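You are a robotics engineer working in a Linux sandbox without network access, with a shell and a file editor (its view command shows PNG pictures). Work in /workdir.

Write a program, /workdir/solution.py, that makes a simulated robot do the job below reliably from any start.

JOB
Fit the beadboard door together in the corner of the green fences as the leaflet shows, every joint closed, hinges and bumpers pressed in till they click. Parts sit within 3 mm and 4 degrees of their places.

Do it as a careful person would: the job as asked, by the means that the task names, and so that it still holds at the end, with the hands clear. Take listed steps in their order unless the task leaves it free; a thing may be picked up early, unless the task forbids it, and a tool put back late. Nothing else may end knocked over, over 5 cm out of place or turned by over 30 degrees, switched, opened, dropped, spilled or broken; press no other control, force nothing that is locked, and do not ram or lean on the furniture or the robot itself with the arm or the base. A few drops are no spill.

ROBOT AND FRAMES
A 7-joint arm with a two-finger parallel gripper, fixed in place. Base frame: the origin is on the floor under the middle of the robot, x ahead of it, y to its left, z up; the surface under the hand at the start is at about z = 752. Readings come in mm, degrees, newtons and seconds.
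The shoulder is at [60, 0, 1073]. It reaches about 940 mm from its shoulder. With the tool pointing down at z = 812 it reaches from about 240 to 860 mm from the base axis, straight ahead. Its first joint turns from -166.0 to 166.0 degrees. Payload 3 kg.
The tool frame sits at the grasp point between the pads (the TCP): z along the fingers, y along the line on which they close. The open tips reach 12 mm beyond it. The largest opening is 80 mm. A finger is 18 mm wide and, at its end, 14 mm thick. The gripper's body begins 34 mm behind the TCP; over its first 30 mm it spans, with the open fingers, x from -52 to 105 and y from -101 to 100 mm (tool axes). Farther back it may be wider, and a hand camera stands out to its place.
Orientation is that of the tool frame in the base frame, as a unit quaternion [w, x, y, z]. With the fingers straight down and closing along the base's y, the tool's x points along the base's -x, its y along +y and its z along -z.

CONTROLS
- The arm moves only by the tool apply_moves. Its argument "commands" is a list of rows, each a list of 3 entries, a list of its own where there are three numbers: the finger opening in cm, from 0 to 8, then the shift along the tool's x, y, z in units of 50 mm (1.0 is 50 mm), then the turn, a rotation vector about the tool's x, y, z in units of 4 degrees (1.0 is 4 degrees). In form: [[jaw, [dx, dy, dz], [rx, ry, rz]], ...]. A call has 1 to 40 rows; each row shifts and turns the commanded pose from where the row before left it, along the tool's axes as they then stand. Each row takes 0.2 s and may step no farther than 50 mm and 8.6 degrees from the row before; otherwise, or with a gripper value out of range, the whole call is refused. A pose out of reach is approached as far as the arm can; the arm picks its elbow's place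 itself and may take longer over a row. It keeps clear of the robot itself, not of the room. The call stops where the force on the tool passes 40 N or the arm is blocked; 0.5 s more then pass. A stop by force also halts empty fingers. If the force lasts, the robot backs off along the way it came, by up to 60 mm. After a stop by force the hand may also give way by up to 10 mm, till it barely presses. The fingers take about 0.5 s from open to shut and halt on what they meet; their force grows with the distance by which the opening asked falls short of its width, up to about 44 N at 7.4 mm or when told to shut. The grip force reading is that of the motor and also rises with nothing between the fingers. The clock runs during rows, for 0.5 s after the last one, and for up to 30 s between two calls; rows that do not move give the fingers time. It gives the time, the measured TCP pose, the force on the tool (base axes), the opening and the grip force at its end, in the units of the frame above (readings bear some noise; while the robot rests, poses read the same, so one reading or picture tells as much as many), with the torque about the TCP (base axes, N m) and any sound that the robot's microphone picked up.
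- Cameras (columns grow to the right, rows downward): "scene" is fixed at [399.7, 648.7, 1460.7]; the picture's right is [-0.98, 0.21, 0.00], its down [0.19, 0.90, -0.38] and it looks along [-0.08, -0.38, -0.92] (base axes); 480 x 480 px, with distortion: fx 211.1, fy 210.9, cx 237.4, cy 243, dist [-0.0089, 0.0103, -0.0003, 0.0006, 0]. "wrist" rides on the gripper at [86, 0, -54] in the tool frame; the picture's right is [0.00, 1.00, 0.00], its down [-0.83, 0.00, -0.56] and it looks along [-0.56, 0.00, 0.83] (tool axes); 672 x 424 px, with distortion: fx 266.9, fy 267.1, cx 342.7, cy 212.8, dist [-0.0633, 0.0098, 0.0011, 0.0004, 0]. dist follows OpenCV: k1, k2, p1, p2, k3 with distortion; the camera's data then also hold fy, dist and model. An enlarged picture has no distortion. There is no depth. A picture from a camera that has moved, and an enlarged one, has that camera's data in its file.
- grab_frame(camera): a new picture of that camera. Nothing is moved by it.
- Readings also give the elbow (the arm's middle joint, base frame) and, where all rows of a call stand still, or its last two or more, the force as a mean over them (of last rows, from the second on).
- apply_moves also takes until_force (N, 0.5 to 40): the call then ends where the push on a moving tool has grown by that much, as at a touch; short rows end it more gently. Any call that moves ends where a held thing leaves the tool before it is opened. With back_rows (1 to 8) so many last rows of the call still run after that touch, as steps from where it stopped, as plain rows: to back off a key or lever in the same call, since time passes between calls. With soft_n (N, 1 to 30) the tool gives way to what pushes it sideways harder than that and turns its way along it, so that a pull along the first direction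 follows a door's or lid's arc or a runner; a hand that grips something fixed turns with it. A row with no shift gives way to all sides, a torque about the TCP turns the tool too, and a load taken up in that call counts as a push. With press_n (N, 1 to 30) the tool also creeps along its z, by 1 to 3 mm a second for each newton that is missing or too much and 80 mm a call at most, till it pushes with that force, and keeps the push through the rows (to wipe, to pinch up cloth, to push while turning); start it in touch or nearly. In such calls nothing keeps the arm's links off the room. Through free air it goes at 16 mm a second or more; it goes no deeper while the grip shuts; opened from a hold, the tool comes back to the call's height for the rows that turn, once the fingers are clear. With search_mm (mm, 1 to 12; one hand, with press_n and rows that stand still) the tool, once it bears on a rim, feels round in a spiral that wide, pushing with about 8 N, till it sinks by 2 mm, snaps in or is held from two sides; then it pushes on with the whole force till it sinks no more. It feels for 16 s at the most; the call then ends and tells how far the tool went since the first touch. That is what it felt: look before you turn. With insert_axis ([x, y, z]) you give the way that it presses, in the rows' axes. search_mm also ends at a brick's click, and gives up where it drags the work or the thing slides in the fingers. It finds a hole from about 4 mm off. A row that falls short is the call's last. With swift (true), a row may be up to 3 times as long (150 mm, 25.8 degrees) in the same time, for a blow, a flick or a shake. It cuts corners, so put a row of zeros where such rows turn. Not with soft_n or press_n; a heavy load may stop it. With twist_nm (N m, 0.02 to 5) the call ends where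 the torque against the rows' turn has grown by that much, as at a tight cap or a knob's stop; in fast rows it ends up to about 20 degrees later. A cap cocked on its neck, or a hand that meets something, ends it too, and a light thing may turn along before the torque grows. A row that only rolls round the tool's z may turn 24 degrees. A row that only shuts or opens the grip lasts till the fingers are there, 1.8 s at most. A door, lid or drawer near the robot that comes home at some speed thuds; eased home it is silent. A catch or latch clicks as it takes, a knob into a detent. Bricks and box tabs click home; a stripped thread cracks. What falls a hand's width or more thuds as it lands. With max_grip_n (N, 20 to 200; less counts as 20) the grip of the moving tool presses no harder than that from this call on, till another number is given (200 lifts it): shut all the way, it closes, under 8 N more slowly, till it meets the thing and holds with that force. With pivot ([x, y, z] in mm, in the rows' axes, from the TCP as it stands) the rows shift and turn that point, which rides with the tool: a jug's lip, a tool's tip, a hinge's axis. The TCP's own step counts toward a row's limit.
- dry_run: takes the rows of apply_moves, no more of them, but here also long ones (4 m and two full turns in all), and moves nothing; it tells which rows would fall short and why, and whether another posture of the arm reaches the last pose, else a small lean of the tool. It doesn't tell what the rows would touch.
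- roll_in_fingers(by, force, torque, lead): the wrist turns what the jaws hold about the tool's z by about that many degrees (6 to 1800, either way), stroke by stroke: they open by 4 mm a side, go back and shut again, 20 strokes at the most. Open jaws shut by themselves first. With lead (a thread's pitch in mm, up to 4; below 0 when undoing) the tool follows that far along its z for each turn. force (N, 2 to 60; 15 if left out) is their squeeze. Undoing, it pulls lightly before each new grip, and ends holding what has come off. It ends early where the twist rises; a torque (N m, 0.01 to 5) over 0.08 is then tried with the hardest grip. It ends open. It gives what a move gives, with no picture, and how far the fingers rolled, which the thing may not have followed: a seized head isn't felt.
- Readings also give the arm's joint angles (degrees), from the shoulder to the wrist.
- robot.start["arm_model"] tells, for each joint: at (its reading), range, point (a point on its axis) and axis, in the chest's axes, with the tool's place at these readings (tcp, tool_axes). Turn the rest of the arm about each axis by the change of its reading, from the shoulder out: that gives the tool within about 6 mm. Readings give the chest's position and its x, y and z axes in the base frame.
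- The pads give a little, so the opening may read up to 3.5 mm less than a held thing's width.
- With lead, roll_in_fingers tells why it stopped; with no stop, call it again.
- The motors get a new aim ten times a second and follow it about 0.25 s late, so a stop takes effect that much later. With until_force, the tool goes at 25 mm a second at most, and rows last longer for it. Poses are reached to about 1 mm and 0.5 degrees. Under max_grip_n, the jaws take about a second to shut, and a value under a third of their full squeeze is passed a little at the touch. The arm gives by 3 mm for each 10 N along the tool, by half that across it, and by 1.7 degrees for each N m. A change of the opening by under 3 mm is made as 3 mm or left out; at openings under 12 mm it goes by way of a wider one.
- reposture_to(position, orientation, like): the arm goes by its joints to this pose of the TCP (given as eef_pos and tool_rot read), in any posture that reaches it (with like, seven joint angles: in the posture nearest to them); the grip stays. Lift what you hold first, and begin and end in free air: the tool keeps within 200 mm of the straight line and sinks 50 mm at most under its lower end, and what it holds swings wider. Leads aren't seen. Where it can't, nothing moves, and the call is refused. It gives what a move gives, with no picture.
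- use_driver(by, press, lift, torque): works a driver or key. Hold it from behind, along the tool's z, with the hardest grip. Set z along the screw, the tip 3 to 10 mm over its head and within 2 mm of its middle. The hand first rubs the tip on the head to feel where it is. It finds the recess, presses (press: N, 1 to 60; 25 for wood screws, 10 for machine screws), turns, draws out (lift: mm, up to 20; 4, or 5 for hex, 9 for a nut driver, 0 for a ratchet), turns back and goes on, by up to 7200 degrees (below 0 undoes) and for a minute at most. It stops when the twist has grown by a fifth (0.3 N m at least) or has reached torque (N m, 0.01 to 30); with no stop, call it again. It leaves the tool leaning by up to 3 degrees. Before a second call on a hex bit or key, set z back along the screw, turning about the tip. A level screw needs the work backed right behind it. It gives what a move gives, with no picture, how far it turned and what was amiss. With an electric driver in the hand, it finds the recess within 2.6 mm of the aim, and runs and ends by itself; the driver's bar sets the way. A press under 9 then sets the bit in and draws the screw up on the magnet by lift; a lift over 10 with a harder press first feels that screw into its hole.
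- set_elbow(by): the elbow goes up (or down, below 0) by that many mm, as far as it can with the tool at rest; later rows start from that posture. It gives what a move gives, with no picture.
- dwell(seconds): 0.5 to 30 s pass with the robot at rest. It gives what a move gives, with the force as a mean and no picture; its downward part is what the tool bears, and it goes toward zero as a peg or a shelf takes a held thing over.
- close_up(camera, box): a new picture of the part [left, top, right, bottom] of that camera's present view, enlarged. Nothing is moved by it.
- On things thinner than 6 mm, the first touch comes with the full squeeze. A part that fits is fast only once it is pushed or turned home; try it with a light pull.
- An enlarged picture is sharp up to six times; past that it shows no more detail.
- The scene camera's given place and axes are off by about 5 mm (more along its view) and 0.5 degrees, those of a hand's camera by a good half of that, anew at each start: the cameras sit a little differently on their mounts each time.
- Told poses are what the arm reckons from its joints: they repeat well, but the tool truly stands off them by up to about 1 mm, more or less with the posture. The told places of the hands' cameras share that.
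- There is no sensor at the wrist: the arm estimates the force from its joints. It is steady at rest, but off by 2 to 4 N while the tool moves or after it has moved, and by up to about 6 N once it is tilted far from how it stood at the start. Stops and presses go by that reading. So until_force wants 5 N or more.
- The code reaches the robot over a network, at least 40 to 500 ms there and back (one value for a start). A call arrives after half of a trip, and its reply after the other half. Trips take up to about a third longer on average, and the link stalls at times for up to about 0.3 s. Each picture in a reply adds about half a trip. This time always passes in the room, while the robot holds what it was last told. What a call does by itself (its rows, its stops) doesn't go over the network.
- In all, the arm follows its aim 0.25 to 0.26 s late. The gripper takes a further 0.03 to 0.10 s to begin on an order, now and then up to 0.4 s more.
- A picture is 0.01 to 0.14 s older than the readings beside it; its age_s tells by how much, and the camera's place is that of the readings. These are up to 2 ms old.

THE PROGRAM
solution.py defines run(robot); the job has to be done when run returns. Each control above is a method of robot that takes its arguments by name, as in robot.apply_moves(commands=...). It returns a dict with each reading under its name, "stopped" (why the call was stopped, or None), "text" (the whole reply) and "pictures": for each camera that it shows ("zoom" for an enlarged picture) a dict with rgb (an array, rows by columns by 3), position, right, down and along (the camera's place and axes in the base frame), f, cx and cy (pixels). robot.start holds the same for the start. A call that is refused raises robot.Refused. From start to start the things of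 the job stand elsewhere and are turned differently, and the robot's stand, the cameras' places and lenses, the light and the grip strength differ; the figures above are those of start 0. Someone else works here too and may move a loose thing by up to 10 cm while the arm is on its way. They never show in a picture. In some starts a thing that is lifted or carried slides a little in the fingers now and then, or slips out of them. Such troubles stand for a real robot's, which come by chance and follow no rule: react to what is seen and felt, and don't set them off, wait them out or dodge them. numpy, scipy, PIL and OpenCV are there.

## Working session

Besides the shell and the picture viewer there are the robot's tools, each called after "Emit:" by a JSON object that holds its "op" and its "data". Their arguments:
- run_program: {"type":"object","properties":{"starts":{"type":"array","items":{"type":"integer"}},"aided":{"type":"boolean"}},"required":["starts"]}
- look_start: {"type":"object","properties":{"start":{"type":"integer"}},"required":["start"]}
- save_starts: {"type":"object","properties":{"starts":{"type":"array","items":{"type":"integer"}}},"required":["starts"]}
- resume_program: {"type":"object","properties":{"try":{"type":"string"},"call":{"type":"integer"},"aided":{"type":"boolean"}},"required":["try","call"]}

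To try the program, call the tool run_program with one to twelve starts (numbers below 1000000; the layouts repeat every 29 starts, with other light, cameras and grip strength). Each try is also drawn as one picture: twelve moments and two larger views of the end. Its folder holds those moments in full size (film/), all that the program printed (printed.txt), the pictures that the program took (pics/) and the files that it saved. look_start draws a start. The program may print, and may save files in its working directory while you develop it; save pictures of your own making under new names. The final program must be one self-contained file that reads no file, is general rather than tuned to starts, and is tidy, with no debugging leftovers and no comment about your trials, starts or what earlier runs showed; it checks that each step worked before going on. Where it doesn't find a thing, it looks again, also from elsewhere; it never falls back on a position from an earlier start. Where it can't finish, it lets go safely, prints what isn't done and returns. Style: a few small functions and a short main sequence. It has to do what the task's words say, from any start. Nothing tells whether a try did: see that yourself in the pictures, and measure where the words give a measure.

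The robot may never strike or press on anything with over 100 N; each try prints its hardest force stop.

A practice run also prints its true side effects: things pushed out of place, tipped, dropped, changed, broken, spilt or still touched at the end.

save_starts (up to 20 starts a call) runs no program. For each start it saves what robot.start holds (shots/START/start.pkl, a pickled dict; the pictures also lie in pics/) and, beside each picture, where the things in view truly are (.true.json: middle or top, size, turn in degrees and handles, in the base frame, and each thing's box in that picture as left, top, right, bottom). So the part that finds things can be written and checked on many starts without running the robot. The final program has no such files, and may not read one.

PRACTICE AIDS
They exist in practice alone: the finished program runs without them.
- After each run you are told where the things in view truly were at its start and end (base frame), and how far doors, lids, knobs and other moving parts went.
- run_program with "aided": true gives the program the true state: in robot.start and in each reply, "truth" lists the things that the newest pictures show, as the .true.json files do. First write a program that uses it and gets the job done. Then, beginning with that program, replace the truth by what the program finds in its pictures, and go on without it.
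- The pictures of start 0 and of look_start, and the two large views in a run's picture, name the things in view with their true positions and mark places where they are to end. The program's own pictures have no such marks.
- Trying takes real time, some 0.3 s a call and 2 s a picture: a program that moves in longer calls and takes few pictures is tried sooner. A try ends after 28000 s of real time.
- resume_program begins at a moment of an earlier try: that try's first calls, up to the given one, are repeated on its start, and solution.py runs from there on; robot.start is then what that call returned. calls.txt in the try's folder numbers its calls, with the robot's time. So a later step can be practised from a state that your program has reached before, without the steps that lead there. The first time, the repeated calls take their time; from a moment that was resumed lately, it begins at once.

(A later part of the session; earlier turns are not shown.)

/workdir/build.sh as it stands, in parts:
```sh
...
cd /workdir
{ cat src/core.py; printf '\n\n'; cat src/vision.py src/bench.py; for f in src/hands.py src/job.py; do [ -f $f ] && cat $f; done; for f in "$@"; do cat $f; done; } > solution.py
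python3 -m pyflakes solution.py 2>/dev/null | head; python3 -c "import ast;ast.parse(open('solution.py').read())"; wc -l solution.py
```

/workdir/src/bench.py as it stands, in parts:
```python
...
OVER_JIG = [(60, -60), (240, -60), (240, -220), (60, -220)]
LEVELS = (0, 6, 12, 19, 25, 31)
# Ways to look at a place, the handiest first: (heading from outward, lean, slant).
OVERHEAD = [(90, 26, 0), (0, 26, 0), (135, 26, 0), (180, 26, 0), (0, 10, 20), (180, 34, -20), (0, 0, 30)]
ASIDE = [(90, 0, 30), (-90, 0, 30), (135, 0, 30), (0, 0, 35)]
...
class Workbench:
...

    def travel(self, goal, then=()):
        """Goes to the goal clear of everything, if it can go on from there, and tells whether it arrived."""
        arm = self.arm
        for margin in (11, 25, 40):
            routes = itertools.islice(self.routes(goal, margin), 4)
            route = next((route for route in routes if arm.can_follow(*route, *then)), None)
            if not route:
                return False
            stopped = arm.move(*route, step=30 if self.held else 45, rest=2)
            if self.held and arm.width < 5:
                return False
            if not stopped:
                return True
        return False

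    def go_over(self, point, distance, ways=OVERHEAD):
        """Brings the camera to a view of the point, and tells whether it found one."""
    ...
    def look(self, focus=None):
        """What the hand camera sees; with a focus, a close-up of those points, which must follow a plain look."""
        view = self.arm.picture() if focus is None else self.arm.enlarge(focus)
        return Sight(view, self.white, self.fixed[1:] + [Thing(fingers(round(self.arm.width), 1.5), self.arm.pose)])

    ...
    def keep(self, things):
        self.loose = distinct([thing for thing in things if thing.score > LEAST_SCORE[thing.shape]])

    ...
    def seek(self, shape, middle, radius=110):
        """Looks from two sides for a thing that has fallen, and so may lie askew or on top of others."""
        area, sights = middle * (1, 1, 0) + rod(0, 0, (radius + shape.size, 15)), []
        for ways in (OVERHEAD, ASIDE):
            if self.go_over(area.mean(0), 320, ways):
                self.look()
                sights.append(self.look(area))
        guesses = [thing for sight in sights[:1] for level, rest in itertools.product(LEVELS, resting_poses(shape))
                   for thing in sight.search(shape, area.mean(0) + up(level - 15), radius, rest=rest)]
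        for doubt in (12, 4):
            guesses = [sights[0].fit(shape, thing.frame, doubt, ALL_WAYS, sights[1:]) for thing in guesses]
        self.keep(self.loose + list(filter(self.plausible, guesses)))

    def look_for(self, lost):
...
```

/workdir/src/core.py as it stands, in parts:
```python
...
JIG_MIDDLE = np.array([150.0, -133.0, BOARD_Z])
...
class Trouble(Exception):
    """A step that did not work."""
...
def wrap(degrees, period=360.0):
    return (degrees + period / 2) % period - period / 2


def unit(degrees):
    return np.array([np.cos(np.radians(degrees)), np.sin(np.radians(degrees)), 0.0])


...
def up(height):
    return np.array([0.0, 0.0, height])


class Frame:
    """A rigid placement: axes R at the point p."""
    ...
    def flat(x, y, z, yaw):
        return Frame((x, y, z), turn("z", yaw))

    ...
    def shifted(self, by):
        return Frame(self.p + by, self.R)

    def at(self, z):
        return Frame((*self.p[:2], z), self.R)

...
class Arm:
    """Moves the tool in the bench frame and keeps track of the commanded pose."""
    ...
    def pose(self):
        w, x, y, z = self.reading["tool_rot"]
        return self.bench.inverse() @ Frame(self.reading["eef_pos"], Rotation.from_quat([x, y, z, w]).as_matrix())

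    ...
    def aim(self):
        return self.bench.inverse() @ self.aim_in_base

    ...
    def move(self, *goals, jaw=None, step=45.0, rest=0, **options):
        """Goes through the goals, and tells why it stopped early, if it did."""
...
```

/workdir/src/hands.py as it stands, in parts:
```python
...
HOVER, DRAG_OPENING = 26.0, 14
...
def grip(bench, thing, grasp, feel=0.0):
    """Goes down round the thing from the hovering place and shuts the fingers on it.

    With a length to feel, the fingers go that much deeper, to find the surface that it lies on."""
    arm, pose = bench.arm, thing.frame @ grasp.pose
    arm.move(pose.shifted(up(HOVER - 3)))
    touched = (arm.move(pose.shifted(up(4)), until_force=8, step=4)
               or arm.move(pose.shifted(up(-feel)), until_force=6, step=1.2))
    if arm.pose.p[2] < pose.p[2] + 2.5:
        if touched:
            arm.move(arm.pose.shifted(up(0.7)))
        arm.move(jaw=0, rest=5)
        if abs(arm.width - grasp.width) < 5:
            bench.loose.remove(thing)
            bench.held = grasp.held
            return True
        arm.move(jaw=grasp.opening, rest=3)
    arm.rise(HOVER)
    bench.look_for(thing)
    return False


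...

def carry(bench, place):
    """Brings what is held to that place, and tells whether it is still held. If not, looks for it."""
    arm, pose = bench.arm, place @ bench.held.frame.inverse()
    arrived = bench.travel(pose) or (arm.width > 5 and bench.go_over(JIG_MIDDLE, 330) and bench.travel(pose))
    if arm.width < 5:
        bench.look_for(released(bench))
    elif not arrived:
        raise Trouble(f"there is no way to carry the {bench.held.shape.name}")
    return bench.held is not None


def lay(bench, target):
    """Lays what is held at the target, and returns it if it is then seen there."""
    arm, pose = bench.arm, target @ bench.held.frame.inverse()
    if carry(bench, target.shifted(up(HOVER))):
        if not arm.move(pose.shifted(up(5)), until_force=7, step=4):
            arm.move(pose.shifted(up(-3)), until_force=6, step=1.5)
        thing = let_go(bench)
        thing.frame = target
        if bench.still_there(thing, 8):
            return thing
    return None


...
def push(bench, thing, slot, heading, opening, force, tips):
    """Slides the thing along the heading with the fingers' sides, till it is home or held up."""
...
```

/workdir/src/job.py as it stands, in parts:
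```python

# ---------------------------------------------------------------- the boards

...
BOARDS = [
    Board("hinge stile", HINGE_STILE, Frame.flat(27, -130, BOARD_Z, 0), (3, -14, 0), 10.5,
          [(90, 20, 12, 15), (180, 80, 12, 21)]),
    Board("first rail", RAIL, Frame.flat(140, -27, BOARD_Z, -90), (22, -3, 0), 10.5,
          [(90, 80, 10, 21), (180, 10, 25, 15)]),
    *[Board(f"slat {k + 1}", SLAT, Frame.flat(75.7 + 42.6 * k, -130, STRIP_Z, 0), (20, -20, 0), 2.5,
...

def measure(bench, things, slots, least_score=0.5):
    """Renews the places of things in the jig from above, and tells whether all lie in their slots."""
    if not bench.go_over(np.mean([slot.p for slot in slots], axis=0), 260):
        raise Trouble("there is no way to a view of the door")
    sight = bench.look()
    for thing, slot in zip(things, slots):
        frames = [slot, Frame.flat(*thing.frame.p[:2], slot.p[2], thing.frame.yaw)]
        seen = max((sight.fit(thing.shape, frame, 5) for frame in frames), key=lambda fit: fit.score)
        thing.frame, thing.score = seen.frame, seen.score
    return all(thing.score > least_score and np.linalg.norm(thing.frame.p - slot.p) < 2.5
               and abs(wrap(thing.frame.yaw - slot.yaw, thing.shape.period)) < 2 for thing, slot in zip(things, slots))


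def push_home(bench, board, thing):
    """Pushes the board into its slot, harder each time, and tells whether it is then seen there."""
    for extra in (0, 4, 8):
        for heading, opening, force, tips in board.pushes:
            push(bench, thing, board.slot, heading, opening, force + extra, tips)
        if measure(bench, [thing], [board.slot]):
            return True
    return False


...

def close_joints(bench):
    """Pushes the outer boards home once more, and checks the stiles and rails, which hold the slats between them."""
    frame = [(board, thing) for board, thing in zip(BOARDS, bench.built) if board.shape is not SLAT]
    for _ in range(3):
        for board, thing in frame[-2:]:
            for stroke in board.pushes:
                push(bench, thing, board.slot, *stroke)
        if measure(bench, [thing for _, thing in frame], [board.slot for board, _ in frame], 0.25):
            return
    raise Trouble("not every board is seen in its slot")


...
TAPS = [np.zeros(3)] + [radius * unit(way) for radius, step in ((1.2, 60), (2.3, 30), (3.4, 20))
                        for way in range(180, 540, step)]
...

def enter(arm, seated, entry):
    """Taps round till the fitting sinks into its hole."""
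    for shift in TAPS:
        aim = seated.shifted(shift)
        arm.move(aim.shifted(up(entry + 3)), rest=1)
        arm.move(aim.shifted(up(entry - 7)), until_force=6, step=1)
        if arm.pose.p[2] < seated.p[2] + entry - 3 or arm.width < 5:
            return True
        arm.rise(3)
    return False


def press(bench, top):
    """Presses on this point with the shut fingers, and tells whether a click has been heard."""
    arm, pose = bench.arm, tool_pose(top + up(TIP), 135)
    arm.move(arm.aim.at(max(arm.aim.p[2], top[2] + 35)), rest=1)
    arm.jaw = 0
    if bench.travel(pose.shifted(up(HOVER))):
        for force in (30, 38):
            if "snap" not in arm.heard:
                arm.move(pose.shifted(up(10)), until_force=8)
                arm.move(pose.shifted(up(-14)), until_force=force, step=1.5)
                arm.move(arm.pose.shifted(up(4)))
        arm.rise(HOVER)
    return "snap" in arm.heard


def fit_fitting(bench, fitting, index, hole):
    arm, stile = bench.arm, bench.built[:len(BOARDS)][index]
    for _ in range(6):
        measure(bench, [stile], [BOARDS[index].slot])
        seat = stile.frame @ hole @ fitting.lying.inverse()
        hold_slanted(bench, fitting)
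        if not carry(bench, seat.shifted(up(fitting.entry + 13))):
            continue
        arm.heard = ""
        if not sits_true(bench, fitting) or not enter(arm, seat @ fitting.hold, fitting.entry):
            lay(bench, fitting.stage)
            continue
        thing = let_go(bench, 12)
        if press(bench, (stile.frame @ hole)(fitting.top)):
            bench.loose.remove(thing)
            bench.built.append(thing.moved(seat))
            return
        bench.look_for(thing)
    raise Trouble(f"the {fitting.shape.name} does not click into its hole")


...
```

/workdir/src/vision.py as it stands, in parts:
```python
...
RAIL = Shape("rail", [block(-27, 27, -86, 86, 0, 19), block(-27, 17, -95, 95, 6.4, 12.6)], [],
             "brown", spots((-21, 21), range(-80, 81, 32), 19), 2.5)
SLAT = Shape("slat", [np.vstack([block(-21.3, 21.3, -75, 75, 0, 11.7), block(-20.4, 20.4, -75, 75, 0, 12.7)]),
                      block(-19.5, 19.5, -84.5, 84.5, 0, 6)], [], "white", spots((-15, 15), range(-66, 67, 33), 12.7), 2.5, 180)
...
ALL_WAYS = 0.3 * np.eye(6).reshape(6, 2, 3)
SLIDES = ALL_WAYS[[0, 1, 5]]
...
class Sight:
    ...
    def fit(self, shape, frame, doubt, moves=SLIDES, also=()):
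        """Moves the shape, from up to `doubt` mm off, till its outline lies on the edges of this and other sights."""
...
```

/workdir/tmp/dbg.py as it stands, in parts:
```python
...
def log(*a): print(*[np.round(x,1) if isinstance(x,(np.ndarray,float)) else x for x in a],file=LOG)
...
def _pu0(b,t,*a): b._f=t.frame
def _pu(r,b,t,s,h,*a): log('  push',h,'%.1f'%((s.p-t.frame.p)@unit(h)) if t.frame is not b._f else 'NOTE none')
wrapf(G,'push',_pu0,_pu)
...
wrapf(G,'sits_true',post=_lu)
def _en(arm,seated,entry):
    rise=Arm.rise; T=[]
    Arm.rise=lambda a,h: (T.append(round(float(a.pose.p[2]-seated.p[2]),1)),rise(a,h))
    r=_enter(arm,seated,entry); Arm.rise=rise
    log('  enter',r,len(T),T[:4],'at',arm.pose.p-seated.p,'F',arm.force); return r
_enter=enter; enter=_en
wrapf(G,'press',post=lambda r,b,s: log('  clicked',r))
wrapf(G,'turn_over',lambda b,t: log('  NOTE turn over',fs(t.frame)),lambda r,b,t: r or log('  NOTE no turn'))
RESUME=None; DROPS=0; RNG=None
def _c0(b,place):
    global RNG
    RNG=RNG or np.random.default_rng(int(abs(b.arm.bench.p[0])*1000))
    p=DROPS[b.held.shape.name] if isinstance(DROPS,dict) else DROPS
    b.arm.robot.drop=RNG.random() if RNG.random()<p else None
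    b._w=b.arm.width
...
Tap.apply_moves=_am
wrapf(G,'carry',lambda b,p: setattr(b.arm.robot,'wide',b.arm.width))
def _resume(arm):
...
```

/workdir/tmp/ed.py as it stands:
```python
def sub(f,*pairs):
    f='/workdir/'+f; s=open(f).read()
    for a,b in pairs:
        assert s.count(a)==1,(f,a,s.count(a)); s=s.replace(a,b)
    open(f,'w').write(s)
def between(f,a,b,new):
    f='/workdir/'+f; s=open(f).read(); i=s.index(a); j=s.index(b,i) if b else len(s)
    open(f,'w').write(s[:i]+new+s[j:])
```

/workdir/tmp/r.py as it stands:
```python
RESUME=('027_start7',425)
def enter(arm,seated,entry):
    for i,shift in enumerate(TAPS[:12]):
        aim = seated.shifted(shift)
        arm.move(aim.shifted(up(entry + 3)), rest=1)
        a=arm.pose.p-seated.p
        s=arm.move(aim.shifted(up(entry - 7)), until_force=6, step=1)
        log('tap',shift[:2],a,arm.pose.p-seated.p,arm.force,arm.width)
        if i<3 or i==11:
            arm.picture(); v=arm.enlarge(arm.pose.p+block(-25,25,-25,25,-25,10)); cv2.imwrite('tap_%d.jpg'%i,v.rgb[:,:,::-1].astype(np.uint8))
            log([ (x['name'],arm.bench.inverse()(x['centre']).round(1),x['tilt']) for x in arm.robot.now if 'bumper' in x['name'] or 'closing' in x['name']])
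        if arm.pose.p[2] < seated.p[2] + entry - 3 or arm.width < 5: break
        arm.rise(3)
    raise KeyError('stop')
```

View /workdir/tmp/m1.png

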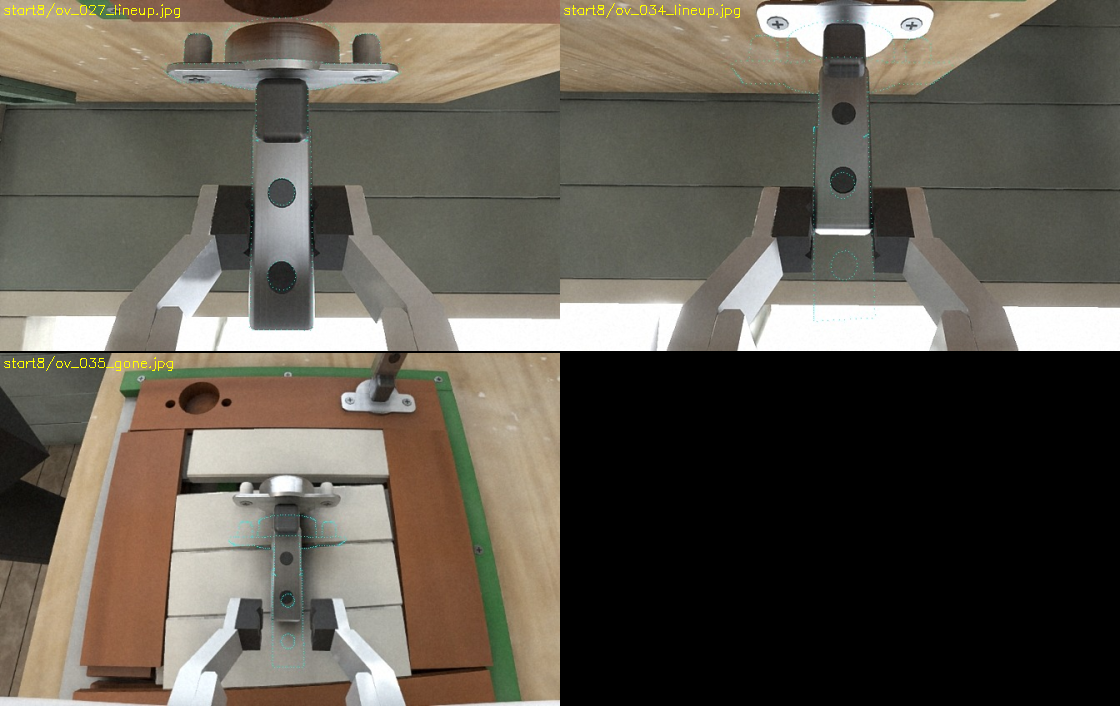

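```bash
cd /workdir; cat > tmp/e1.py <<'EOF'
from ed import *
sub('src/bench.py',
('''    def travel(self, goal, then=()):''','''    def travel(self, goal, then=(), margin=MARGIN):'''),
('''        for margin in (11, 25, 40):
            routes = itertools.islice(self.routes(goal, margin), 4)''','''        for extra in (0, 14, 29):
            routes = itertools.islice(self.routes(goal, margin + extra), 4)'''),
('''LEVELS = (0, 6, 12, 19, 25, 31)
''','''LEVELS = (0, 6, 12, 19, 25, 31)
MARGIN, WIDE_MARGIN = 11, 28
'''),
('''        for doubt in (12, 4):
            guesses = [sights[0].fit(shape, thing.frame, doubt, ALL_WAYS, sights[1:]) for thing in guesses]
        self.keep(self.loose + list(filter(self.plausible, guesses)))
''','''        level = [sights[0].fit(shape, thing.frame, 5, SLIDES, sights[1:]) for thing in guesses]
        for doubt in (12, 4):
            guesses = [sights[0].fit(shape, thing.frame, doubt, ALL_WAYS, sights[1:]) for thing in guesses]
        for thing in guesses:
            thing.score *= 0.94  # a tilt has to explain the pictures clearly better
        self.keep(self.loose + list(filter(self.plausible, level + guesses)))
'''))
sub('src/hands.py',
('arm.move(arm.pose.shifted(up(0.7)))','arm.move(arm.pose.shifted(up(1.3)))'),
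('def carry(bench, place):','def carry(bench, place, margin):'),
('''    arrived = bench.travel(pose) or (arm.width > 5 and bench.go_over(JIG_MIDDLE, 330) and bench.travel(pose))
''','''    arrived = bench.travel(pose, margin=margin)
    if not arrived and arm.width > 5 and bench.go_over(JIG_MIDDLE, 330):
        arrived = bench.travel(pose, margin=margin)
'''),
('def lay(bench, target):','def lay(bench, target, margin=MARGIN):'),
('if carry(bench, target.shifted(up(HOVER))):','if carry(bench, target.shifted(up(HOVER)), margin):'))
between('src/job.py','def measure(','def push_home','''def in_slot(thing, slot):
    askew = wrap(thing.frame.yaw - slot.yaw, thing.shape.period)
    return np.linalg.norm(thing.frame.p - slot.p) < 2.5 and abs(askew) < 2


def measure(bench, things, slots, least_score=0.5):
    """Renews the places of things in the jig from above, and tells whether all lie in their slots."""
    if not bench.go_over(np.mean([slot.p for slot in slots], axis=0), 260):
        raise Trouble("there is no way to a view of the door")
    sight = bench.look()
    for thing, slot in zip(things, slots):
        frames = [Frame.flat(*thing.frame.p[:2], slot.p[2], thing.frame.yaw)]
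        frames += [slot.shifted((x, -y, 0)) for x, y in itertools.product((0, 8, 16), repeat=2)]
        fits = [sight.fit(thing.shape, frame, 5) for frame in frames]
        seen = max(fits, key=lambda fit: fit.score + 0.15 * in_slot(fit, slot))  # closed joints show few edges
        thing.frame, thing.score = seen.frame, seen.score
    return all(thing.score > least_score and in_slot(thing, slot) for thing, slot in zip(things, slots))


''')
between('src/job.py','def close_joints','# ------------','''def door_is_closed(bench):
    """Looks whether the stiles and rails, which hold the slats between them, are in their slots."""
    frame = [(thing, board.slot) for thing, board in zip(bench.built, BOARDS) if board.shape is not SLAT]
    return measure(bench, *zip(*frame), 0.25)


def push_outer_boards(bench):
    for thing, board in list(zip(bench.built, BOARDS))[-2:]:
        for stroke in board.pushes:
            push(bench, thing, board.slot, *stroke)


def close_joints(bench):
    door_is_closed(bench)
    for _ in range(3):
        push_outer_boards(bench)
        if door_is_closed(bench):
            return
    raise Trouble("not every board is seen in its slot")


''')
between('src/job.py','def enter(','def press(','''def enter(arm, seated, entry):
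    """Taps round, first next to where the fitting has sunk most, till it goes into its hole."""
    if arm.move(seated.shifted(up(entry + 3)), until_force=8, step=5):
        return False
    taps, lowest = list(TAPS), entry - 1
    while taps:
        shift = taps.pop(0)
        arm.move(seated.shifted(shift + up(entry + 3)), rest=1)
        arm.move(seated.shifted(shift + up(entry - 7)), until_force=6, step=1)
        height = arm.pose.p[2] - seated.p[2]
        if height < entry - 3 or arm.width < 5:
            return True
        if height < lowest - 0.6:
            taps, lowest = sorted(taps + [shift], key=lambda tap: np.linalg.norm(tap - shift)), height
        arm.move(arm.aim.at(max(seated.p[2] + entry, arm.pose.p[2]) + 3))
    return False


''')
sub('src/job.py',
('''        measure(bench, [stile], [BOARDS[index].slot])
''','''        if not door_is_closed(bench):
            push_outer_boards(bench)
        measure(bench, [stile], [BOARDS[index].slot])
'''),
('seat.shifted(up(fitting.entry + 13))):','seat.shifted(up(fitting.entry + WIDE_MARGIN + 2)), WIDE_MARGIN):'),
('lay(bench, fitting.stage)\n','lay(bench, fitting.stage, WIDE_MARGIN)\n'))
between('tmp/dbg.py','def _en(','_enter=enter','''def _en(arm,seated,entry):
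    mv=Arm.move; T=[]
    def m(a,*g,**k):
        s=mv(a,*g,**k)
        if k.get('until_force')==6: T.append(round(float(a.pose.p[2]-seated.p[2]),1))
        return s
    Arm.move=m
    r=_enter(arm,seated,entry); Arm.move=mv
    log('  enter',r,len(T)-1,T[:12],'at',arm.pose.p-seated.p,'F',arm.force); return r
''')
sub('tmp/dbg.py',('def _c0(b,place):','def _c0(b,place,m):'),("lambda b,p: setattr(b.arm.robot,'wide'","lambda b,p,m: setattr(b.arm.robot,'wide'"),
("def _pu(r,b,t,s,h,*a): log('  push',h,'%.1f'%((s.p-t.frame.p)@unit(h)) if t.frame is not b._f else 'NOTE none')",
 "def _pu(r,b,t,s,h,*a): log('  push',h,'%.1f'%((s.p-t.frame.p)@unit(h)) if t.frame is not b._f else 'none' if t.shape is RAIL and len(b.built)>7 else 'NOTE none')"))
EOF
cd tmp && python3 e1.py && cd .. && echo "DROPS=0.3" > tmp/r.py && ./build.sh tmp/dbg.py tmp/r.py
```

```text
1502 solution.py
```

Emit:
{"op": "run_program", "data": {"starts": [9,11,12,13,14,15], "aided": true}}

```text
start 9: the program ran to its end; ended at 495 s after 319 calls; force stops 0; side effects: none; picture: runs/029_start9/film.png
truly, at the start (base frame, mm): hinge stile middle [320.0, 464.0, 749.0], turned -46.0 degrees; closing stile middle [681.0, 137.0, 749.0], turned 139.0 degrees; door rail middle [245.0, 497.0, 749.0], turned -43.0 degrees; door rail middle [702.0, 25.0, 749.0], turned 126.0 degrees; beadboard slat middle [162.0, 536.0, 746.0], turned -49.0 degrees; beadboard slat middle [759.0, -30.0, 746.0], turned -45.0 degrees; beadboard slat middle [567.0, 559.0, 746.0], turned -141.0 degrees; beadboard slat middle [211.0, 706.0, 746.0], turned -32.0 degrees; press-in hinge middle [863.0, -26.0, 758.0], turned 45.0 degrees; press-in hinge middle [887.0, 195.0, 758.0], turned 35.0 degrees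; door bumper middle [540.0, 42.0, 746.0], turned -62.0 degrees; door bumper middle [834.0, 141.0, 746.0], turned -70.0 degrees
truly, at the end (base frame, mm): hinge stile middle [433.0, 395.0, 761.0], turned -45.0 degrees; closing stile middle [681.0, 137.0, 749.0], turned 139.0 degrees; door rail middle [585.0, 388.0, 761.0], turned -135.0 degrees; door rail middle [702.0, 25.0, 749.0], turned 126.0 degrees; beadboard slat middle [467.0, 361.0, 765.0], turned 135.0 degrees; beadboard slat middle [527.0, 301.0, 765.0], turned -45.0 degrees; beadboard slat middle [556.0, 187.0, 758.0], turned -44.0 degrees; beadboard slat middle [497.0, 331.0, 765.0], turned -45.0 degrees; press-in hinge middle [863.0, -26.0, 758.0], turned 45.0 degrees; press-in hinge middle [887.0, 195.0, 758.0], turned 35.0 degrees; door bumper middle [540.0, 42.0, 746.0], turned -62.0 degrees; door bumper middle [834.0, 141.0, 746.0], turned -70.0 degrees; bumper holder middle [776.0, -111.0, 748.0], turned 45.0 degrees
Stopped: the slat could not be picked up. Not done: slat 4, second rail, closing stile, hinge 1, hinge 2, bumper 1, bumper 2, closing the joints.

start 11: the program ran to its end; ended at 1047 s after 698 calls; force stops 0; side effects: none; picture: runs/029_start11/film.png
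truly, at the start (base frame, mm): hinge stile middle [536.0, 289.0, 749.0], turned -87.0 degrees; closing stile middle [799.0, -118.0, 749.0], turned 7.0 degrees; door rail middle [519.0, 372.0, 749.0], turned -90.0 degrees; door rail middle [505.0, -281.0, 749.0], turned 88.0 degrees; beadboard slat middle [556.0, 471.0, 746.0], turned 95.0 degrees; beadboard slat middle [524.0, -356.0, 746.0], turned -96.0 degrees; beadboard slat middle [812.0, 267.0, 746.0], turned 175.0 degrees; beadboard slat middle [429.0, 527.0, 746.0], turned 2.0 degrees; press-in hinge middle [459.0, -512.0, 758.0], turned -20.0 degrees; press-in hinge middle [631.0, -176.0, 758.0], turned -134.0 degrees; door bumper middle [748.0, -336.0, 746.0], turned -59.0 degrees; door bumper middle [678.0, -252.0, 746.0], turned 169.0 degrees
truly, at the end (base frame, mm): hinge stile middle [585.0, 173.0, 761.0], turned -90.0 degrees; closing stile middle [585.0, -81.0, 761.0], turned 90.0 degrees; door rail middle [688.0, 60.0, 761.0], turned -180.0 degrees; door rail middle [483.0, 60.0, 761.0], turned 0.0 degrees; beadboard slat middle [586.0, 125.0, 765.0], turned 90.0 degrees; beadboard slat middle [586.0, 40.0, 765.0], turned 90.0 degrees; beadboard slat middle [586.0, -4.0, 765.0], turned -90.0 degrees; beadboard slat middle [586.0, 82.0, 765.0], turned -90.0 degrees; press-in hinge middle [459.0, -512.0, 758.0], turned -20.0 degrees; press-in hinge middle [631.0, -176.0, 758.0], turned -134.0 degrees; door bumper middle [678.0, -252.0, 746.0], turned 169.0 degrees; bumper holder middle [470.0, -428.0, 748.0], turned 0.0 degrees
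Stopped: the closing stile does not go home. Not done: closing stile, hinge 1, hinge 2, bumper 1, bumper 2, closing the joints.

start 12: the program ran to its end; ended at 579 s after 524 calls; force stops 0; side effects: none; picture: runs/029_start12/film.png
truly, at the start (base frame, mm): hinge stile middle [208.0, 529.0, 749.0], turned -48.0 degrees; closing stile middle [529.0, 208.0, 749.0], turned 138.0 degrees; door rail middle [108.0, 620.0, 749.0], turned -46.0 degrees; door rail middle [766.0, 361.0, 749.0], turned 33.0 degrees; beadboard slat middle [14.0, 632.0, 746.0], turned 129.0 degrees; beadboard slat middle [811.0, 75.0, 746.0], turned -158.0 degrees; beadboard slat middle [366.0, 687.0, 746.0], turned 44.0 degrees; beadboard slat middle [62.0, 794.0, 746.0], turned 132.0 degrees; press-in hinge middle [592.0, 38.0, 758.0], turned -79.0 degrees; press-in hinge middle [682.0, 223.0, 758.0], turned -126.0 degrees; door bumper middle [679.0, 81.0, 746.0], turned 59.0 degrees; door bumper middle [659.0, 122.0, 746.0], turned 165.0 degrees
truly, at the end (base frame, mm): hinge stile middle [291.0, 466.0, 761.0], turned -45.0 degrees; closing stile middle [529.0, 208.0, 749.0], turned 138.0 degrees; door rail middle [108.0, 620.0, 749.0], turned -46.0 degrees; door rail middle [444.0, 458.0, 761.0], turned -135.0 degrees; beadboard slat middle [14.0, 632.0, 746.0], turned 129.0 degrees; beadboard slat middle [811.0, 75.0, 746.0], turned -158.0 degrees; beadboard slat middle [360.0, 664.0, 746.0], turned 36.0 degrees; beadboard slat middle [62.0, 794.0, 746.0], turned 132.0 degrees; press-in hinge middle [592.0, 38.0, 758.0], turned -79.0 degrees; press-in hinge middle [682.0, 223.0, 758.0], turned -126.0 degrees; door leaflet middle [568.0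, 737.0, 873.0], turned -50.0 degrees
Stopped: the slat could not be picked up. Not done: slat 1, slat 2, slat 3, slat 4, second rail, closing stile, hinge 1, hinge 2, bumper 1, bumper 2, closing the joints.

start 13: the program ran to its end; ended at 1258 s after 847 calls; force stops 0; side effects: none; picture: runs/029_start13/film.png
truly, at the start (base frame, mm): hinge stile middle [288.0, 485.0, 749.0], turned -43.0 degrees; closing stile middle [599.0, 134.0, 749.0], turned 138.0 degrees; door rail middle [167.0, 480.0, 749.0], turned -40.0 degrees; door rail middle [633.0, 4.0, 749.0], turned 161.0 degrees; beadboard slat middle [101.0, 565.0, 746.0], turned -32.0 degrees; beadboard slat middle [736.0, 335.0, 746.0], turned -130.0 degrees; beadboard slat middle [187.0, 778.0, 746.0], turned -151.0 degrees; beadboard slat middle [-17.0, 615.0, 746.0], turned 117.0 degrees; press-in hinge middle [768.0, -150.0, 758.0], turned 112.0 degrees; press-in hinge middle [832.0, 51.0, 758.0], turned -132.0 degrees; door bumper middle [630.0, -135.0, 746.0], turned -51.0 degrees
truly, at the end (base frame, mm): hinge stile middle [362.0, 395.0, 761.0], turned -45.0 degrees; closing stile middle [521.0, 235.0, 761.0], turned 135.0 degrees; door rail middle [369.0, 243.0, 761.0], turned 45.0 degrees; door rail middle [515.0, 388.0, 761.0], turned -135.0 degrees; beadboard slat middle [427.0, 331.0, 765.0], turned -45.0 degrees; beadboard slat middle [457.0, 301.0, 765.0], turned 135.0 degrees; beadboard slat middle [396.0, 361.0, 765.0], turned 135.0 degrees; beadboard slat middle [487.0, 270.0, 765.0], turned -45.0 degrees; press-in hinge middle [412.0, 451.0, 801.0], turned -45.0 degrees; press-in hinge middle [306.0, 345.0, 801.0], turned -45.0 degrees;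 door bumper middle [609.0, 306.0, 771.0], turned -120.0 degrees; door bumper middle [451.0, 148.0, 771.0], turned 90.0 degrees; door leaflet middle [747.0, 588.0, 873.0], turned -42.0 degrees
The door is fitted together.

start 14: the program ran to its end; ended at 1261 s after 870 calls; force stops 0; side effects: none; picture: runs/029_start14/film.png
truly, at the start (base frame, mm): hinge stile middle [249.0, 601.0, 749.0], turned -43.0 degrees; closing stile middle [608.0, 282.0, 749.0], turned 138.0 degrees; door rail middle [159.0, 629.0, 749.0], turned -48.0 degrees; door rail middle [632.0, 162.0, 749.0], turned 141.0 degrees; beadboard slat middle [96.0, 671.0, 746.0], turned -43.0 degrees; beadboard slat middle [668.0, 88.0, 746.0], turned -46.0 degrees; beadboard slat middle [224.0, 840.0, 746.0], turned 20.0 degrees; beadboard slat middle [-19.0, 752.0, 746.0], turned -80.0 degrees; press-in hinge middle [897.0, 181.0, 758.0], turned -18.0 degrees; press-in hinge middle [761.0, 291.0, 758.0], turned -119.0 degrees; door bumper middle [854.0, 336.0, 746.0], turned 55.0 degrees; door bumper middle [821.0, 91.0, 746.0], turned 85.0 degrees; bumper holder middle [706.0, 30.0, 748.0], turned 45.0 degrees
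truly, at the end (base frame, mm): hinge stile middle [362.0, 536.0, 761.0], turned -45.0 degrees; closing stile middle [522.0, 377.0, 761.0], turned 135.0 degrees; door rail middle [515.0, 529.0, 761.0], turned -135.0 degrees; door rail middle [369.0, 384.0, 761.0], turned 45.0 degrees; beadboard slat middle [427.0, 472.0, 765.0], turned -45.0 degrees; beadboard slat middle [487.0, 411.0, 765.0], turned -45.0 degrees; beadboard slat middle [457.0, 442.0, 765.0], turned -45.0 degrees; beadboard slat middle [396.0, 502.0, 765.0], turned 135.0 degrees; press-in hinge middle [306.0, 486.0, 801.0], turned -45.0 degrees; press-in hinge middle [412.0, 592.0, 801.0], turned -45.0 degrees; door bumper middle [609.0, 447.0, 771.0], turned -120.0 degrees; door bumper middle [451.0, 289.0, 771.0], turned 145.0 degrees; door leaflet middle [736.0, 600.0, 873.0], turned -53.0 degrees
The door is fitted together.

start 15: the program ran to its end; ended at 1671 s after 1142 calls; force stops 1, the hardest at 40 N; side effects: none; picture: runs/029_start15/film.png
truly, at the start (base frame, mm): hinge stile middle [290.0, 495.0, 749.0], turned -48.0 degrees; closing stile middle [600.0, 116.0, 749.0], turned 132.0 degrees; door rail middle [185.0, 504.0, 749.0], turned -45.0 degrees; door rail middle [672.0, 55.0, 749.0], turned 133.0 degrees; beadboard slat middle [279.0, 721.0, 746.0], turned 25.0 degrees; beadboard slat middle [701.0, -24.0, 746.0], turned -43.0 degrees; beadboard slat middle [-3.0, 584.0, 746.0], turned -155.0 degrees; beadboard slat middle [72.0, 663.0, 746.0], turned -141.0 degrees; press-in hinge middle [830.0, -71.0, 758.0], turned -83.0 degrees; press-in hinge middle [882.0, 283.0, 758.0], turned 128.0 degrees; door bumper middle [881.0, 87.0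, 746.0], turned -104.0 degrees; door bumper middle [636.0, -114.0, 746.0], turned -64.0 degrees; door leaflet middle [626.0, 616.0, 873.0], turned -45.0 degrees
truly, at the end (base frame, mm): hinge stile middle [362.0, 395.0, 761.0], turned -45.0 degrees; closing stile middle [521.0, 235.0, 761.0], turned 135.0 degrees; door rail middle [515.0, 388.0, 761.0], turned -135.0 degrees; door rail middle [369.0, 243.0, 761.0], turned 45.0 degrees; beadboard slat middle [457.0, 300.0, 765.0], turned -45.0 degrees; beadboard slat middle [426.0, 331.0, 765.0], turned -45.0 degrees; beadboard slat middle [487.0, 270.0, 765.0], turned 135.0 degrees; beadboard slat middle [396.0, 361.0, 765.0], turned 135.0 degrees; press-in hinge middle [412.0, 451.0, 801.0], turned -45.0 degrees; press-in hinge middle [306.0, 345.0, 801.0], turned -45.0 degrees; door bumper middle [609.0, 306.0, 771.0], turned 180.0 degrees; door bumper middle [451.0, 148.0, 771.0], turned -32.0 degrees; door leaflet middle [626.0, 616.0, 873.0], turned -45.0 degrees
The door is fitted together.
```

```bash
cd /workdir; sed -n '/== slat 4/,$p' runs/029_start9/log.txt | cut -c1-200 | head -30; echo; sed -n '/== closing/,$p' runs/029_start11/log.txt | cut -c1-170 | head -40; echo;  sed -n '/== slat 1/,$p' runs/029_start12/log.txt | cut -c1-200 | head -40
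```

```text
== slat 4 n 281 t 443.5
  there slat 0.98 (6.2 81.5 0.0 y83.8) -> (7.0 81.2 0.0 y83.8) T(7.0 80.7 5.6 y-96 t0)
  grip cost 22 [174.  20.   0.]
!!STOP FORCED drop 21/26 n 291 p [223. -91.  72.] a [90. 20. -0.] F [0. 0. 2.] w 0.0 J [ 49.  44. -23.  95.  12.  64. -23.]
  LOST slat (222.8 -151.0 55.0 y0.1)
  scan [ 223. -151.   55.] []
  SEEK slat [ 223. -151.   55.] ['0.74 (262.9 -189.3 15.9 y1.1 t20) T(261.5 -190.7 17.6 y1 t180)'] cpu 2 n 303
  NOTE no drag slat (262.9 -189.3 15.9 y1.1 t20)
  LOST slat (262.9 -189.3 15.9 y1.1 t20)
  scan [ 263. -189.   16.] ['closing stile 1.00 (385.8 -136.8 0.0 y-176.0)', 'bumper 0.97 (349.3 -302.9 0.0 y163.1)']
  SEEK slat [ 263. -189.   16.] ['0.75 (263.1 -189.5 16.2 y1.2 t20) T(261.5 -190.7 17.6 y1 t180)'] cpu 2 n 318
  NOTE no drag slat (263.1 -189.5 16.2 y1.2 t20)
Trouble tion.py", line 1102, in bring
    thing = lay(bench, take(bench, shape, tips, targets))
                       ~~~~^^^^^^^^^^^^^^^^^^^^^^^^^^^^^
  File "solution.py", line 1055, in take
    raise Trouble(f"the {shape.name} could not be picked up")
<run_path>.Trouble: the slat could not be picked up

== gave up n 318 t 489.8
cpu 39.3 MB 303

== closing stile n 450 t 682.5
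  there closing stile 1.00 (318.8 83.5 0.0 y96.6) -> (319.4 83.2 0.0 y96.6) T(318.7 84.1 8.5 y97 t0)
  grip cost 5 [-173.   10.    0.]
!!STOP FORCED drop 13/16 n 460 p [ 283. -144.   56.] a [-90.  10.   0.] F [-1.  1.  0.] w 0.0 J [ -39.   27.   23.  137.  -39.   11. -161.]
  LOST closing stile (282.6 -144.1 38.5 y180.0)
  scan [ 283. -144.   39.] ['hinge 0.83 (373.0 -81.8 0.0 y-44.2)']
  SEEK closing stile [ 283. -144.   39.] ['1.00 (280.3 -142.3 12.0 y178.5) T(280.6 -142.8 20.5 y178 t0)', '0.71 (281.4 -144.2 31.0 y178.4) T(280.6 -142.8 20.5 y178 t0)'] 
  there closing stile 0.99 (280.3 -142.3 12.0 y178.5) -> (281.4 -144.4 12.0 y178.4) T(280.6 -142.8 20.5 y178 t0)
  grip cost 0 [-92.   0.   0.]
!!STOP FORCED drop 2/6 n 483 p [ 283. -144.   54.] a [-90.   0.  -0.] F [-0. -1.  0.] w 0.0 J [ -34.   27.   22.  132.  -24.   24. -172.]
  LOST closing stile (283.2 -144.4 37.8 y180.0)
  scan [ 283. -144.   38.] ['hinge 0.84 (372.5 -82.2 0.0 y-44.2)']
  SEEK closing stile [ 283. -144.   38.] ['1.00 (283.7 -143.7 12.0 y178.6) T(284.6 -143.9 20.5 y179 t0)'] cpu 2 n 496
  there closing stile 0.99 (283.7 -143.7 12.0 y178.6) -> (284.7 -144.9 12.0 y178.5) T(284.6 -143.9 20.5 y179 t0)
  grip cost 0 [-92.   0.   0.]
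  let go (282.8 -143.5 11.6 y-179.8) w 53.9
  there closing stile 0.99 (283.0 -144.0 12.0 y180.0) -> (283.1 -143.9 12.0 y-179.6) T(282.6 -142.9 20.5 y180 t0)
  push 90 -0.9
  push 180 NOTE none
  measured False closing stile 1.00 (282.5 -129.5 12.0 y-179.9) T(282.6 -129.9 20.5 y180 t0)
  push 90 -0.8
  push 180 NOTE none
  measured False closing stile 1.00 (282.5 -129.7 12.0 y-179.9) T(282.6 -129.9 20.5 y180 t0)
  push 90 -0.8
  push 180 NOTE none
  measured False closing stile 1.00 (282.7 -129.7 12.0 y-179.9) T(282.6 -129.9 20.5 y180 t0)
  LOST closing stile (282.7 -129.7 12.0 y-179.9)
  scan [ 283. -130.   12.] ['hinge 0.79 (372.9 -81.9 0.0 y-44.3)']
  SEEK closing stile [ 283. -130.   12.] ['1.00 (282.3 -129.5 12.0 y-179.9) T(282.6 -129.9 20.5 y180 t0)', '0.72 (283.3 -121.7 31.0 y180.0) T(282.6 -129.9 20.5 y180 t0)']
  there closing stile 0.99 (282.3 -129.5 12.0 y-179.9) -> (283.2 -131.3 12.0 y180.0) T(282.6 -129.9 20.5 y180 t0)
  grip cost 0 [-90.   0.   0.]
!!STOP FORCED drop 3/6 n 565 p [ 282. -144.   54.] a [-90.   0.   0.] F [-1. -0. -0.] w 0.0 J [ -16.   25.    6.  133.   -7.   22. -184.]
  LOST closing stile (282.4 -143.8 37.6 y180.0)
  scan [ 282. -144.   38.] ['hinge 0.82 (372.8 -82.2 0.0 y-44.2)']
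  SEEK closing stile [ 282. -144.   38.] ['1.00 (282.2 -141.9 12.0 y179.9) T(282.6 -141.9 20.5 y180 t0)'] cpu 2 n 579
  there closing stile 1.00 (282.2 -141.9 12.0 y179.9) -> (283.2 -143.4 12.0 y179.8) T(282.6 -141.9 20.5 y180 t0)
  grip cost 0 [-90.   0.   0.]
  let go (283.0 -143.9 12.4 y-179.9) w 53.9
  there closing stile 0.99 (283.0 -144.0 12.0 y180.0) -> (283.4 -143.6 12.0 y-179.9) T(282.6 -142.9 20.5 y180 t0)
  push 90 -0.7

== slat 1 n 223 t 308.6
  there slat 0.99 (-77.2 77.6 0.0 y89.4) -> (-77.7 78.8 0.0 y89.4) T(-78.8 80.0 4.7 y89 t0)
  grip cost 0 [179.   0.   0.]
!!STOP FORCED drop 12/17 n 233 p [-40.  29.  70.] a [160.  -0.  -0.] F [-1. -0.  0.] w 0.0 J [ 72.  44.  -8.  93.   9.  43. -56.]
  LOST slat (-40.2 29.1 55.4 y70.2)
  scan [-40.  29.  55.] ['slat 0.99 (-64.8 57.6 0.0 y81.5)']
  SEEK slat [-40.  29.  55.] ['0.99 (-64.8 57.6 0.0 y81.5) T(-66.7 59.6 4.7 y81 t0)', '0.74 (-66.4 58.6 12.0 y81.8) T(-66.7 59.6 4.7 y81 t0)'] cpu 1 n 247
  NOT there slat score 0.58 (-65.1 57.1 12.0 y83.1) 0.98 was (-66.4 58.6 12.0 y81.8) T(-66.7 59.6 4.7 y81 t0)
  scan [-66.  59.  12.] ['slat 1.00 (-65.1 57.8 0.0 y81.5)']
  SEEK slat [-66.  59.  12.] ['1.00 (-65.1 57.8 0.0 y81.5) T(-66.7 59.6 4.7 y81 t0)', '0.72 (-67.5 59.0 12.0 y81.6) T(-66.7 59.6 4.7 y81 t0)'] cpu 1 n 264
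  NOT there slat score 0.59 (-65.1 57.7 12.0 y82.8) 0.97 was (-67.5 59.0 12.0 y81.6) T(-66.7 59.6 4.7 y81 t0)
  scan [-68.  59.  12.] ['slat 1.00 (-65.2 57.6 0.0 y81.5)']
  SEEK slat [-68.  59.  12.] ['1.00 (-65.2 57.6 0.0 y81.5) T(-66.7 59.6 4.7 y81 t0)', '0.72 (-67.7 59.0 12.0 y81.7) T(-66.7 59.6 4.7 y81 t0)'] cpu 1 n 281
  NOT there slat score 0.59 (-65.2 58.0 12.0 y82.5) 0.98 was (-67.7 59.0 12.0 y81.7) T(-66.7 59.6 4.7 y81 t0)
  scan [-68.  59.  12.] ['slat 1.00 (-65.1 57.4 0.0 y81.5)']
  SEEK slat [-68.  59.  12.] ['1.00 (-65.1 57.4 0.0 y81.5) T(-66.7 59.6 4.7 y81 t0)', '0.73 (-67.6 58.9 12.0 y81.5) T(-66.7 59.6 4.7 y81 t0)'] cpu 1 n 298
  NOT there slat score 0.58 (-64.8 58.5 12.0 y81.8) 0.97 was (-67.6 58.9 12.0 y81.5) T(-66.7 59.6 4.7 y81 t0)
  scan [-68.  59.  12.] ['slat 1.00 (-65.2 57.4 0.0 y81.5)']
  SEEK slat [-68.  59.  12.] ['1.00 (-65.2 57.4 0.0 y81.5) T(-66.7 59.6 4.7 y81 t0)', '0.72 (-68.1 59.1 12.0 y81.6) T(-66.7 59.6 4.7 y81 t0)'] cpu 1 n 316
  NOT there slat score 0.46 (-70.4 57.9 12.0 y83.3) 0.78 was (-68.1 59.1 12.0 y81.6) T(-66.7 59.6 4.7 y81 t0)
  scan [-68.  59.  12.] ['slat 1.00 (-65.3 57.8 0.0 y81.5)']
  SEEK slat [-68.  59.  12.] ['1.00 (-65.3 57.8 0.0 y81.5) T(-66.7 59.6 4.7 y81 t0)', '0.72 (-67.4 58.8 12.0 y81.6) T(-66.7 59.6 4.7 y81 t0)'] cpu 1 n 334
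  NOT there slat score 0.59 (-63.5 58.9 12.0 y81.2) 0.97 was (-67.4 58.8 12.0 y81.6) T(-66.7 59.6 4.7 y81 t0)
  scan [-67.  59.  12.] ['slat 1.00 (-65.6 57.3 0.0 y81.5)']
  SEEK slat [-67.  59.  12.] ['1.00 (-65.6 57.3 0.0 y81.5) T(-66.7 59.6 4.7 y81 t0)', '0.73 (-61.6 59.3 19.0 y82.0) T(-66.7 59.6 4.7 y81 t0)'] cpu 1 n 351
  drag slat (-61.6 59.3 19.0 y82.0) [-159.    0.    0.] [29.  5.  0.]
  NOT there slat score 0.30 (-65.1 60.5 19.0 y81.4) 0.32 was (-61.6 59.3 19.0 y82.0) T(-66.7 59.6 4.7 y81 t0)
  scan [-62.  59.  19.] ['slat 1.00 (-65.2 57.6 0.0 y81.5)']
  SEEK slat [-62.  59.  19.] ['1.00 (-65.2 57.6 0.0 y81.5) T(-66.7 59.6 4.7 y81 t0)', '0.71 (-67.6 59.0 12.0 y81.5) T(-66.7 59.6 4.7 y81 t0)'] cpu 1 n 369
  NOT there slat score 0.58 (-65.3 58.8 12.0 y81.7) 0.97 was (-67.6 59.0 12.0 y81.5) T(-66.7 59.6 4.7 y81 t0)
  scan [-68.  59.  12.] ['slat 1.00 (-65.4 57.5 0.0 y81.5)']
  SEEK slat [-68.  59.  12.] ['1.00 (-65.4 57.5 0.0 y81.5) T(-66.7 59.6 4.7 y81 t0)', '0.72 (-67.9 59.2 12.0 y81.7) T(-66.7 59.6 4.7 y81 t0)'] cpu 1 n 386
  NOT there slat score 0.59 (-65.1 59.1 12.0 y81.7) 0.98 was (-67.9 59.2 12.0 y81.7) T(-66.7 59.6 4.7 y81 t0)
  scan [-68.  59.  12.] ['slat 1.00 (-65.4 57.5 0.0 y81.5)']
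  SEEK slat [-68.  59.  12.] ['1.00 (-65.4 57.5 0.0 y81.5) T(-66.7 59.6 4.7 y81 t0)', '0.72 (-67.6 59.0 12.0 y81.5) T(-66.7 59.6 4.7 y81 t0)'] cpu 1 n 403
  NOT there slat score 0.58 (-65.1 58.7 12.0 y81.8) 0.98 was (-67.6 59.0 12.0 y81.5) T(-66.7 59.6 4.7 y81 t0)
  scan [-68.  59.  12.] ['slat 1.00 (-65.5 57.6 0.0 y81.6)']
  SEEK slat [-68.  59.  12.] ['1.00 (-65.5 57.6 0.0 y81.6) T(-66.7 59.6 4.7 y81 t0)', '0.71 (-68.2 59.0 12.0 y81.7) T(-66.7 59.6 4.7 y81 t0)'] cpu 1 n 420
  NOT there slat score 0.57 (-64.9 58.7 12.0 y81.8) 0.98 was (-68.2 59.0 12.0 y81.7) T(-66.7 59.6 4.7 y81 t0)
  scan [-68.  59.  12.] ['slat 0.99 (-65.3 57.5 0.0 y81.5)']
```

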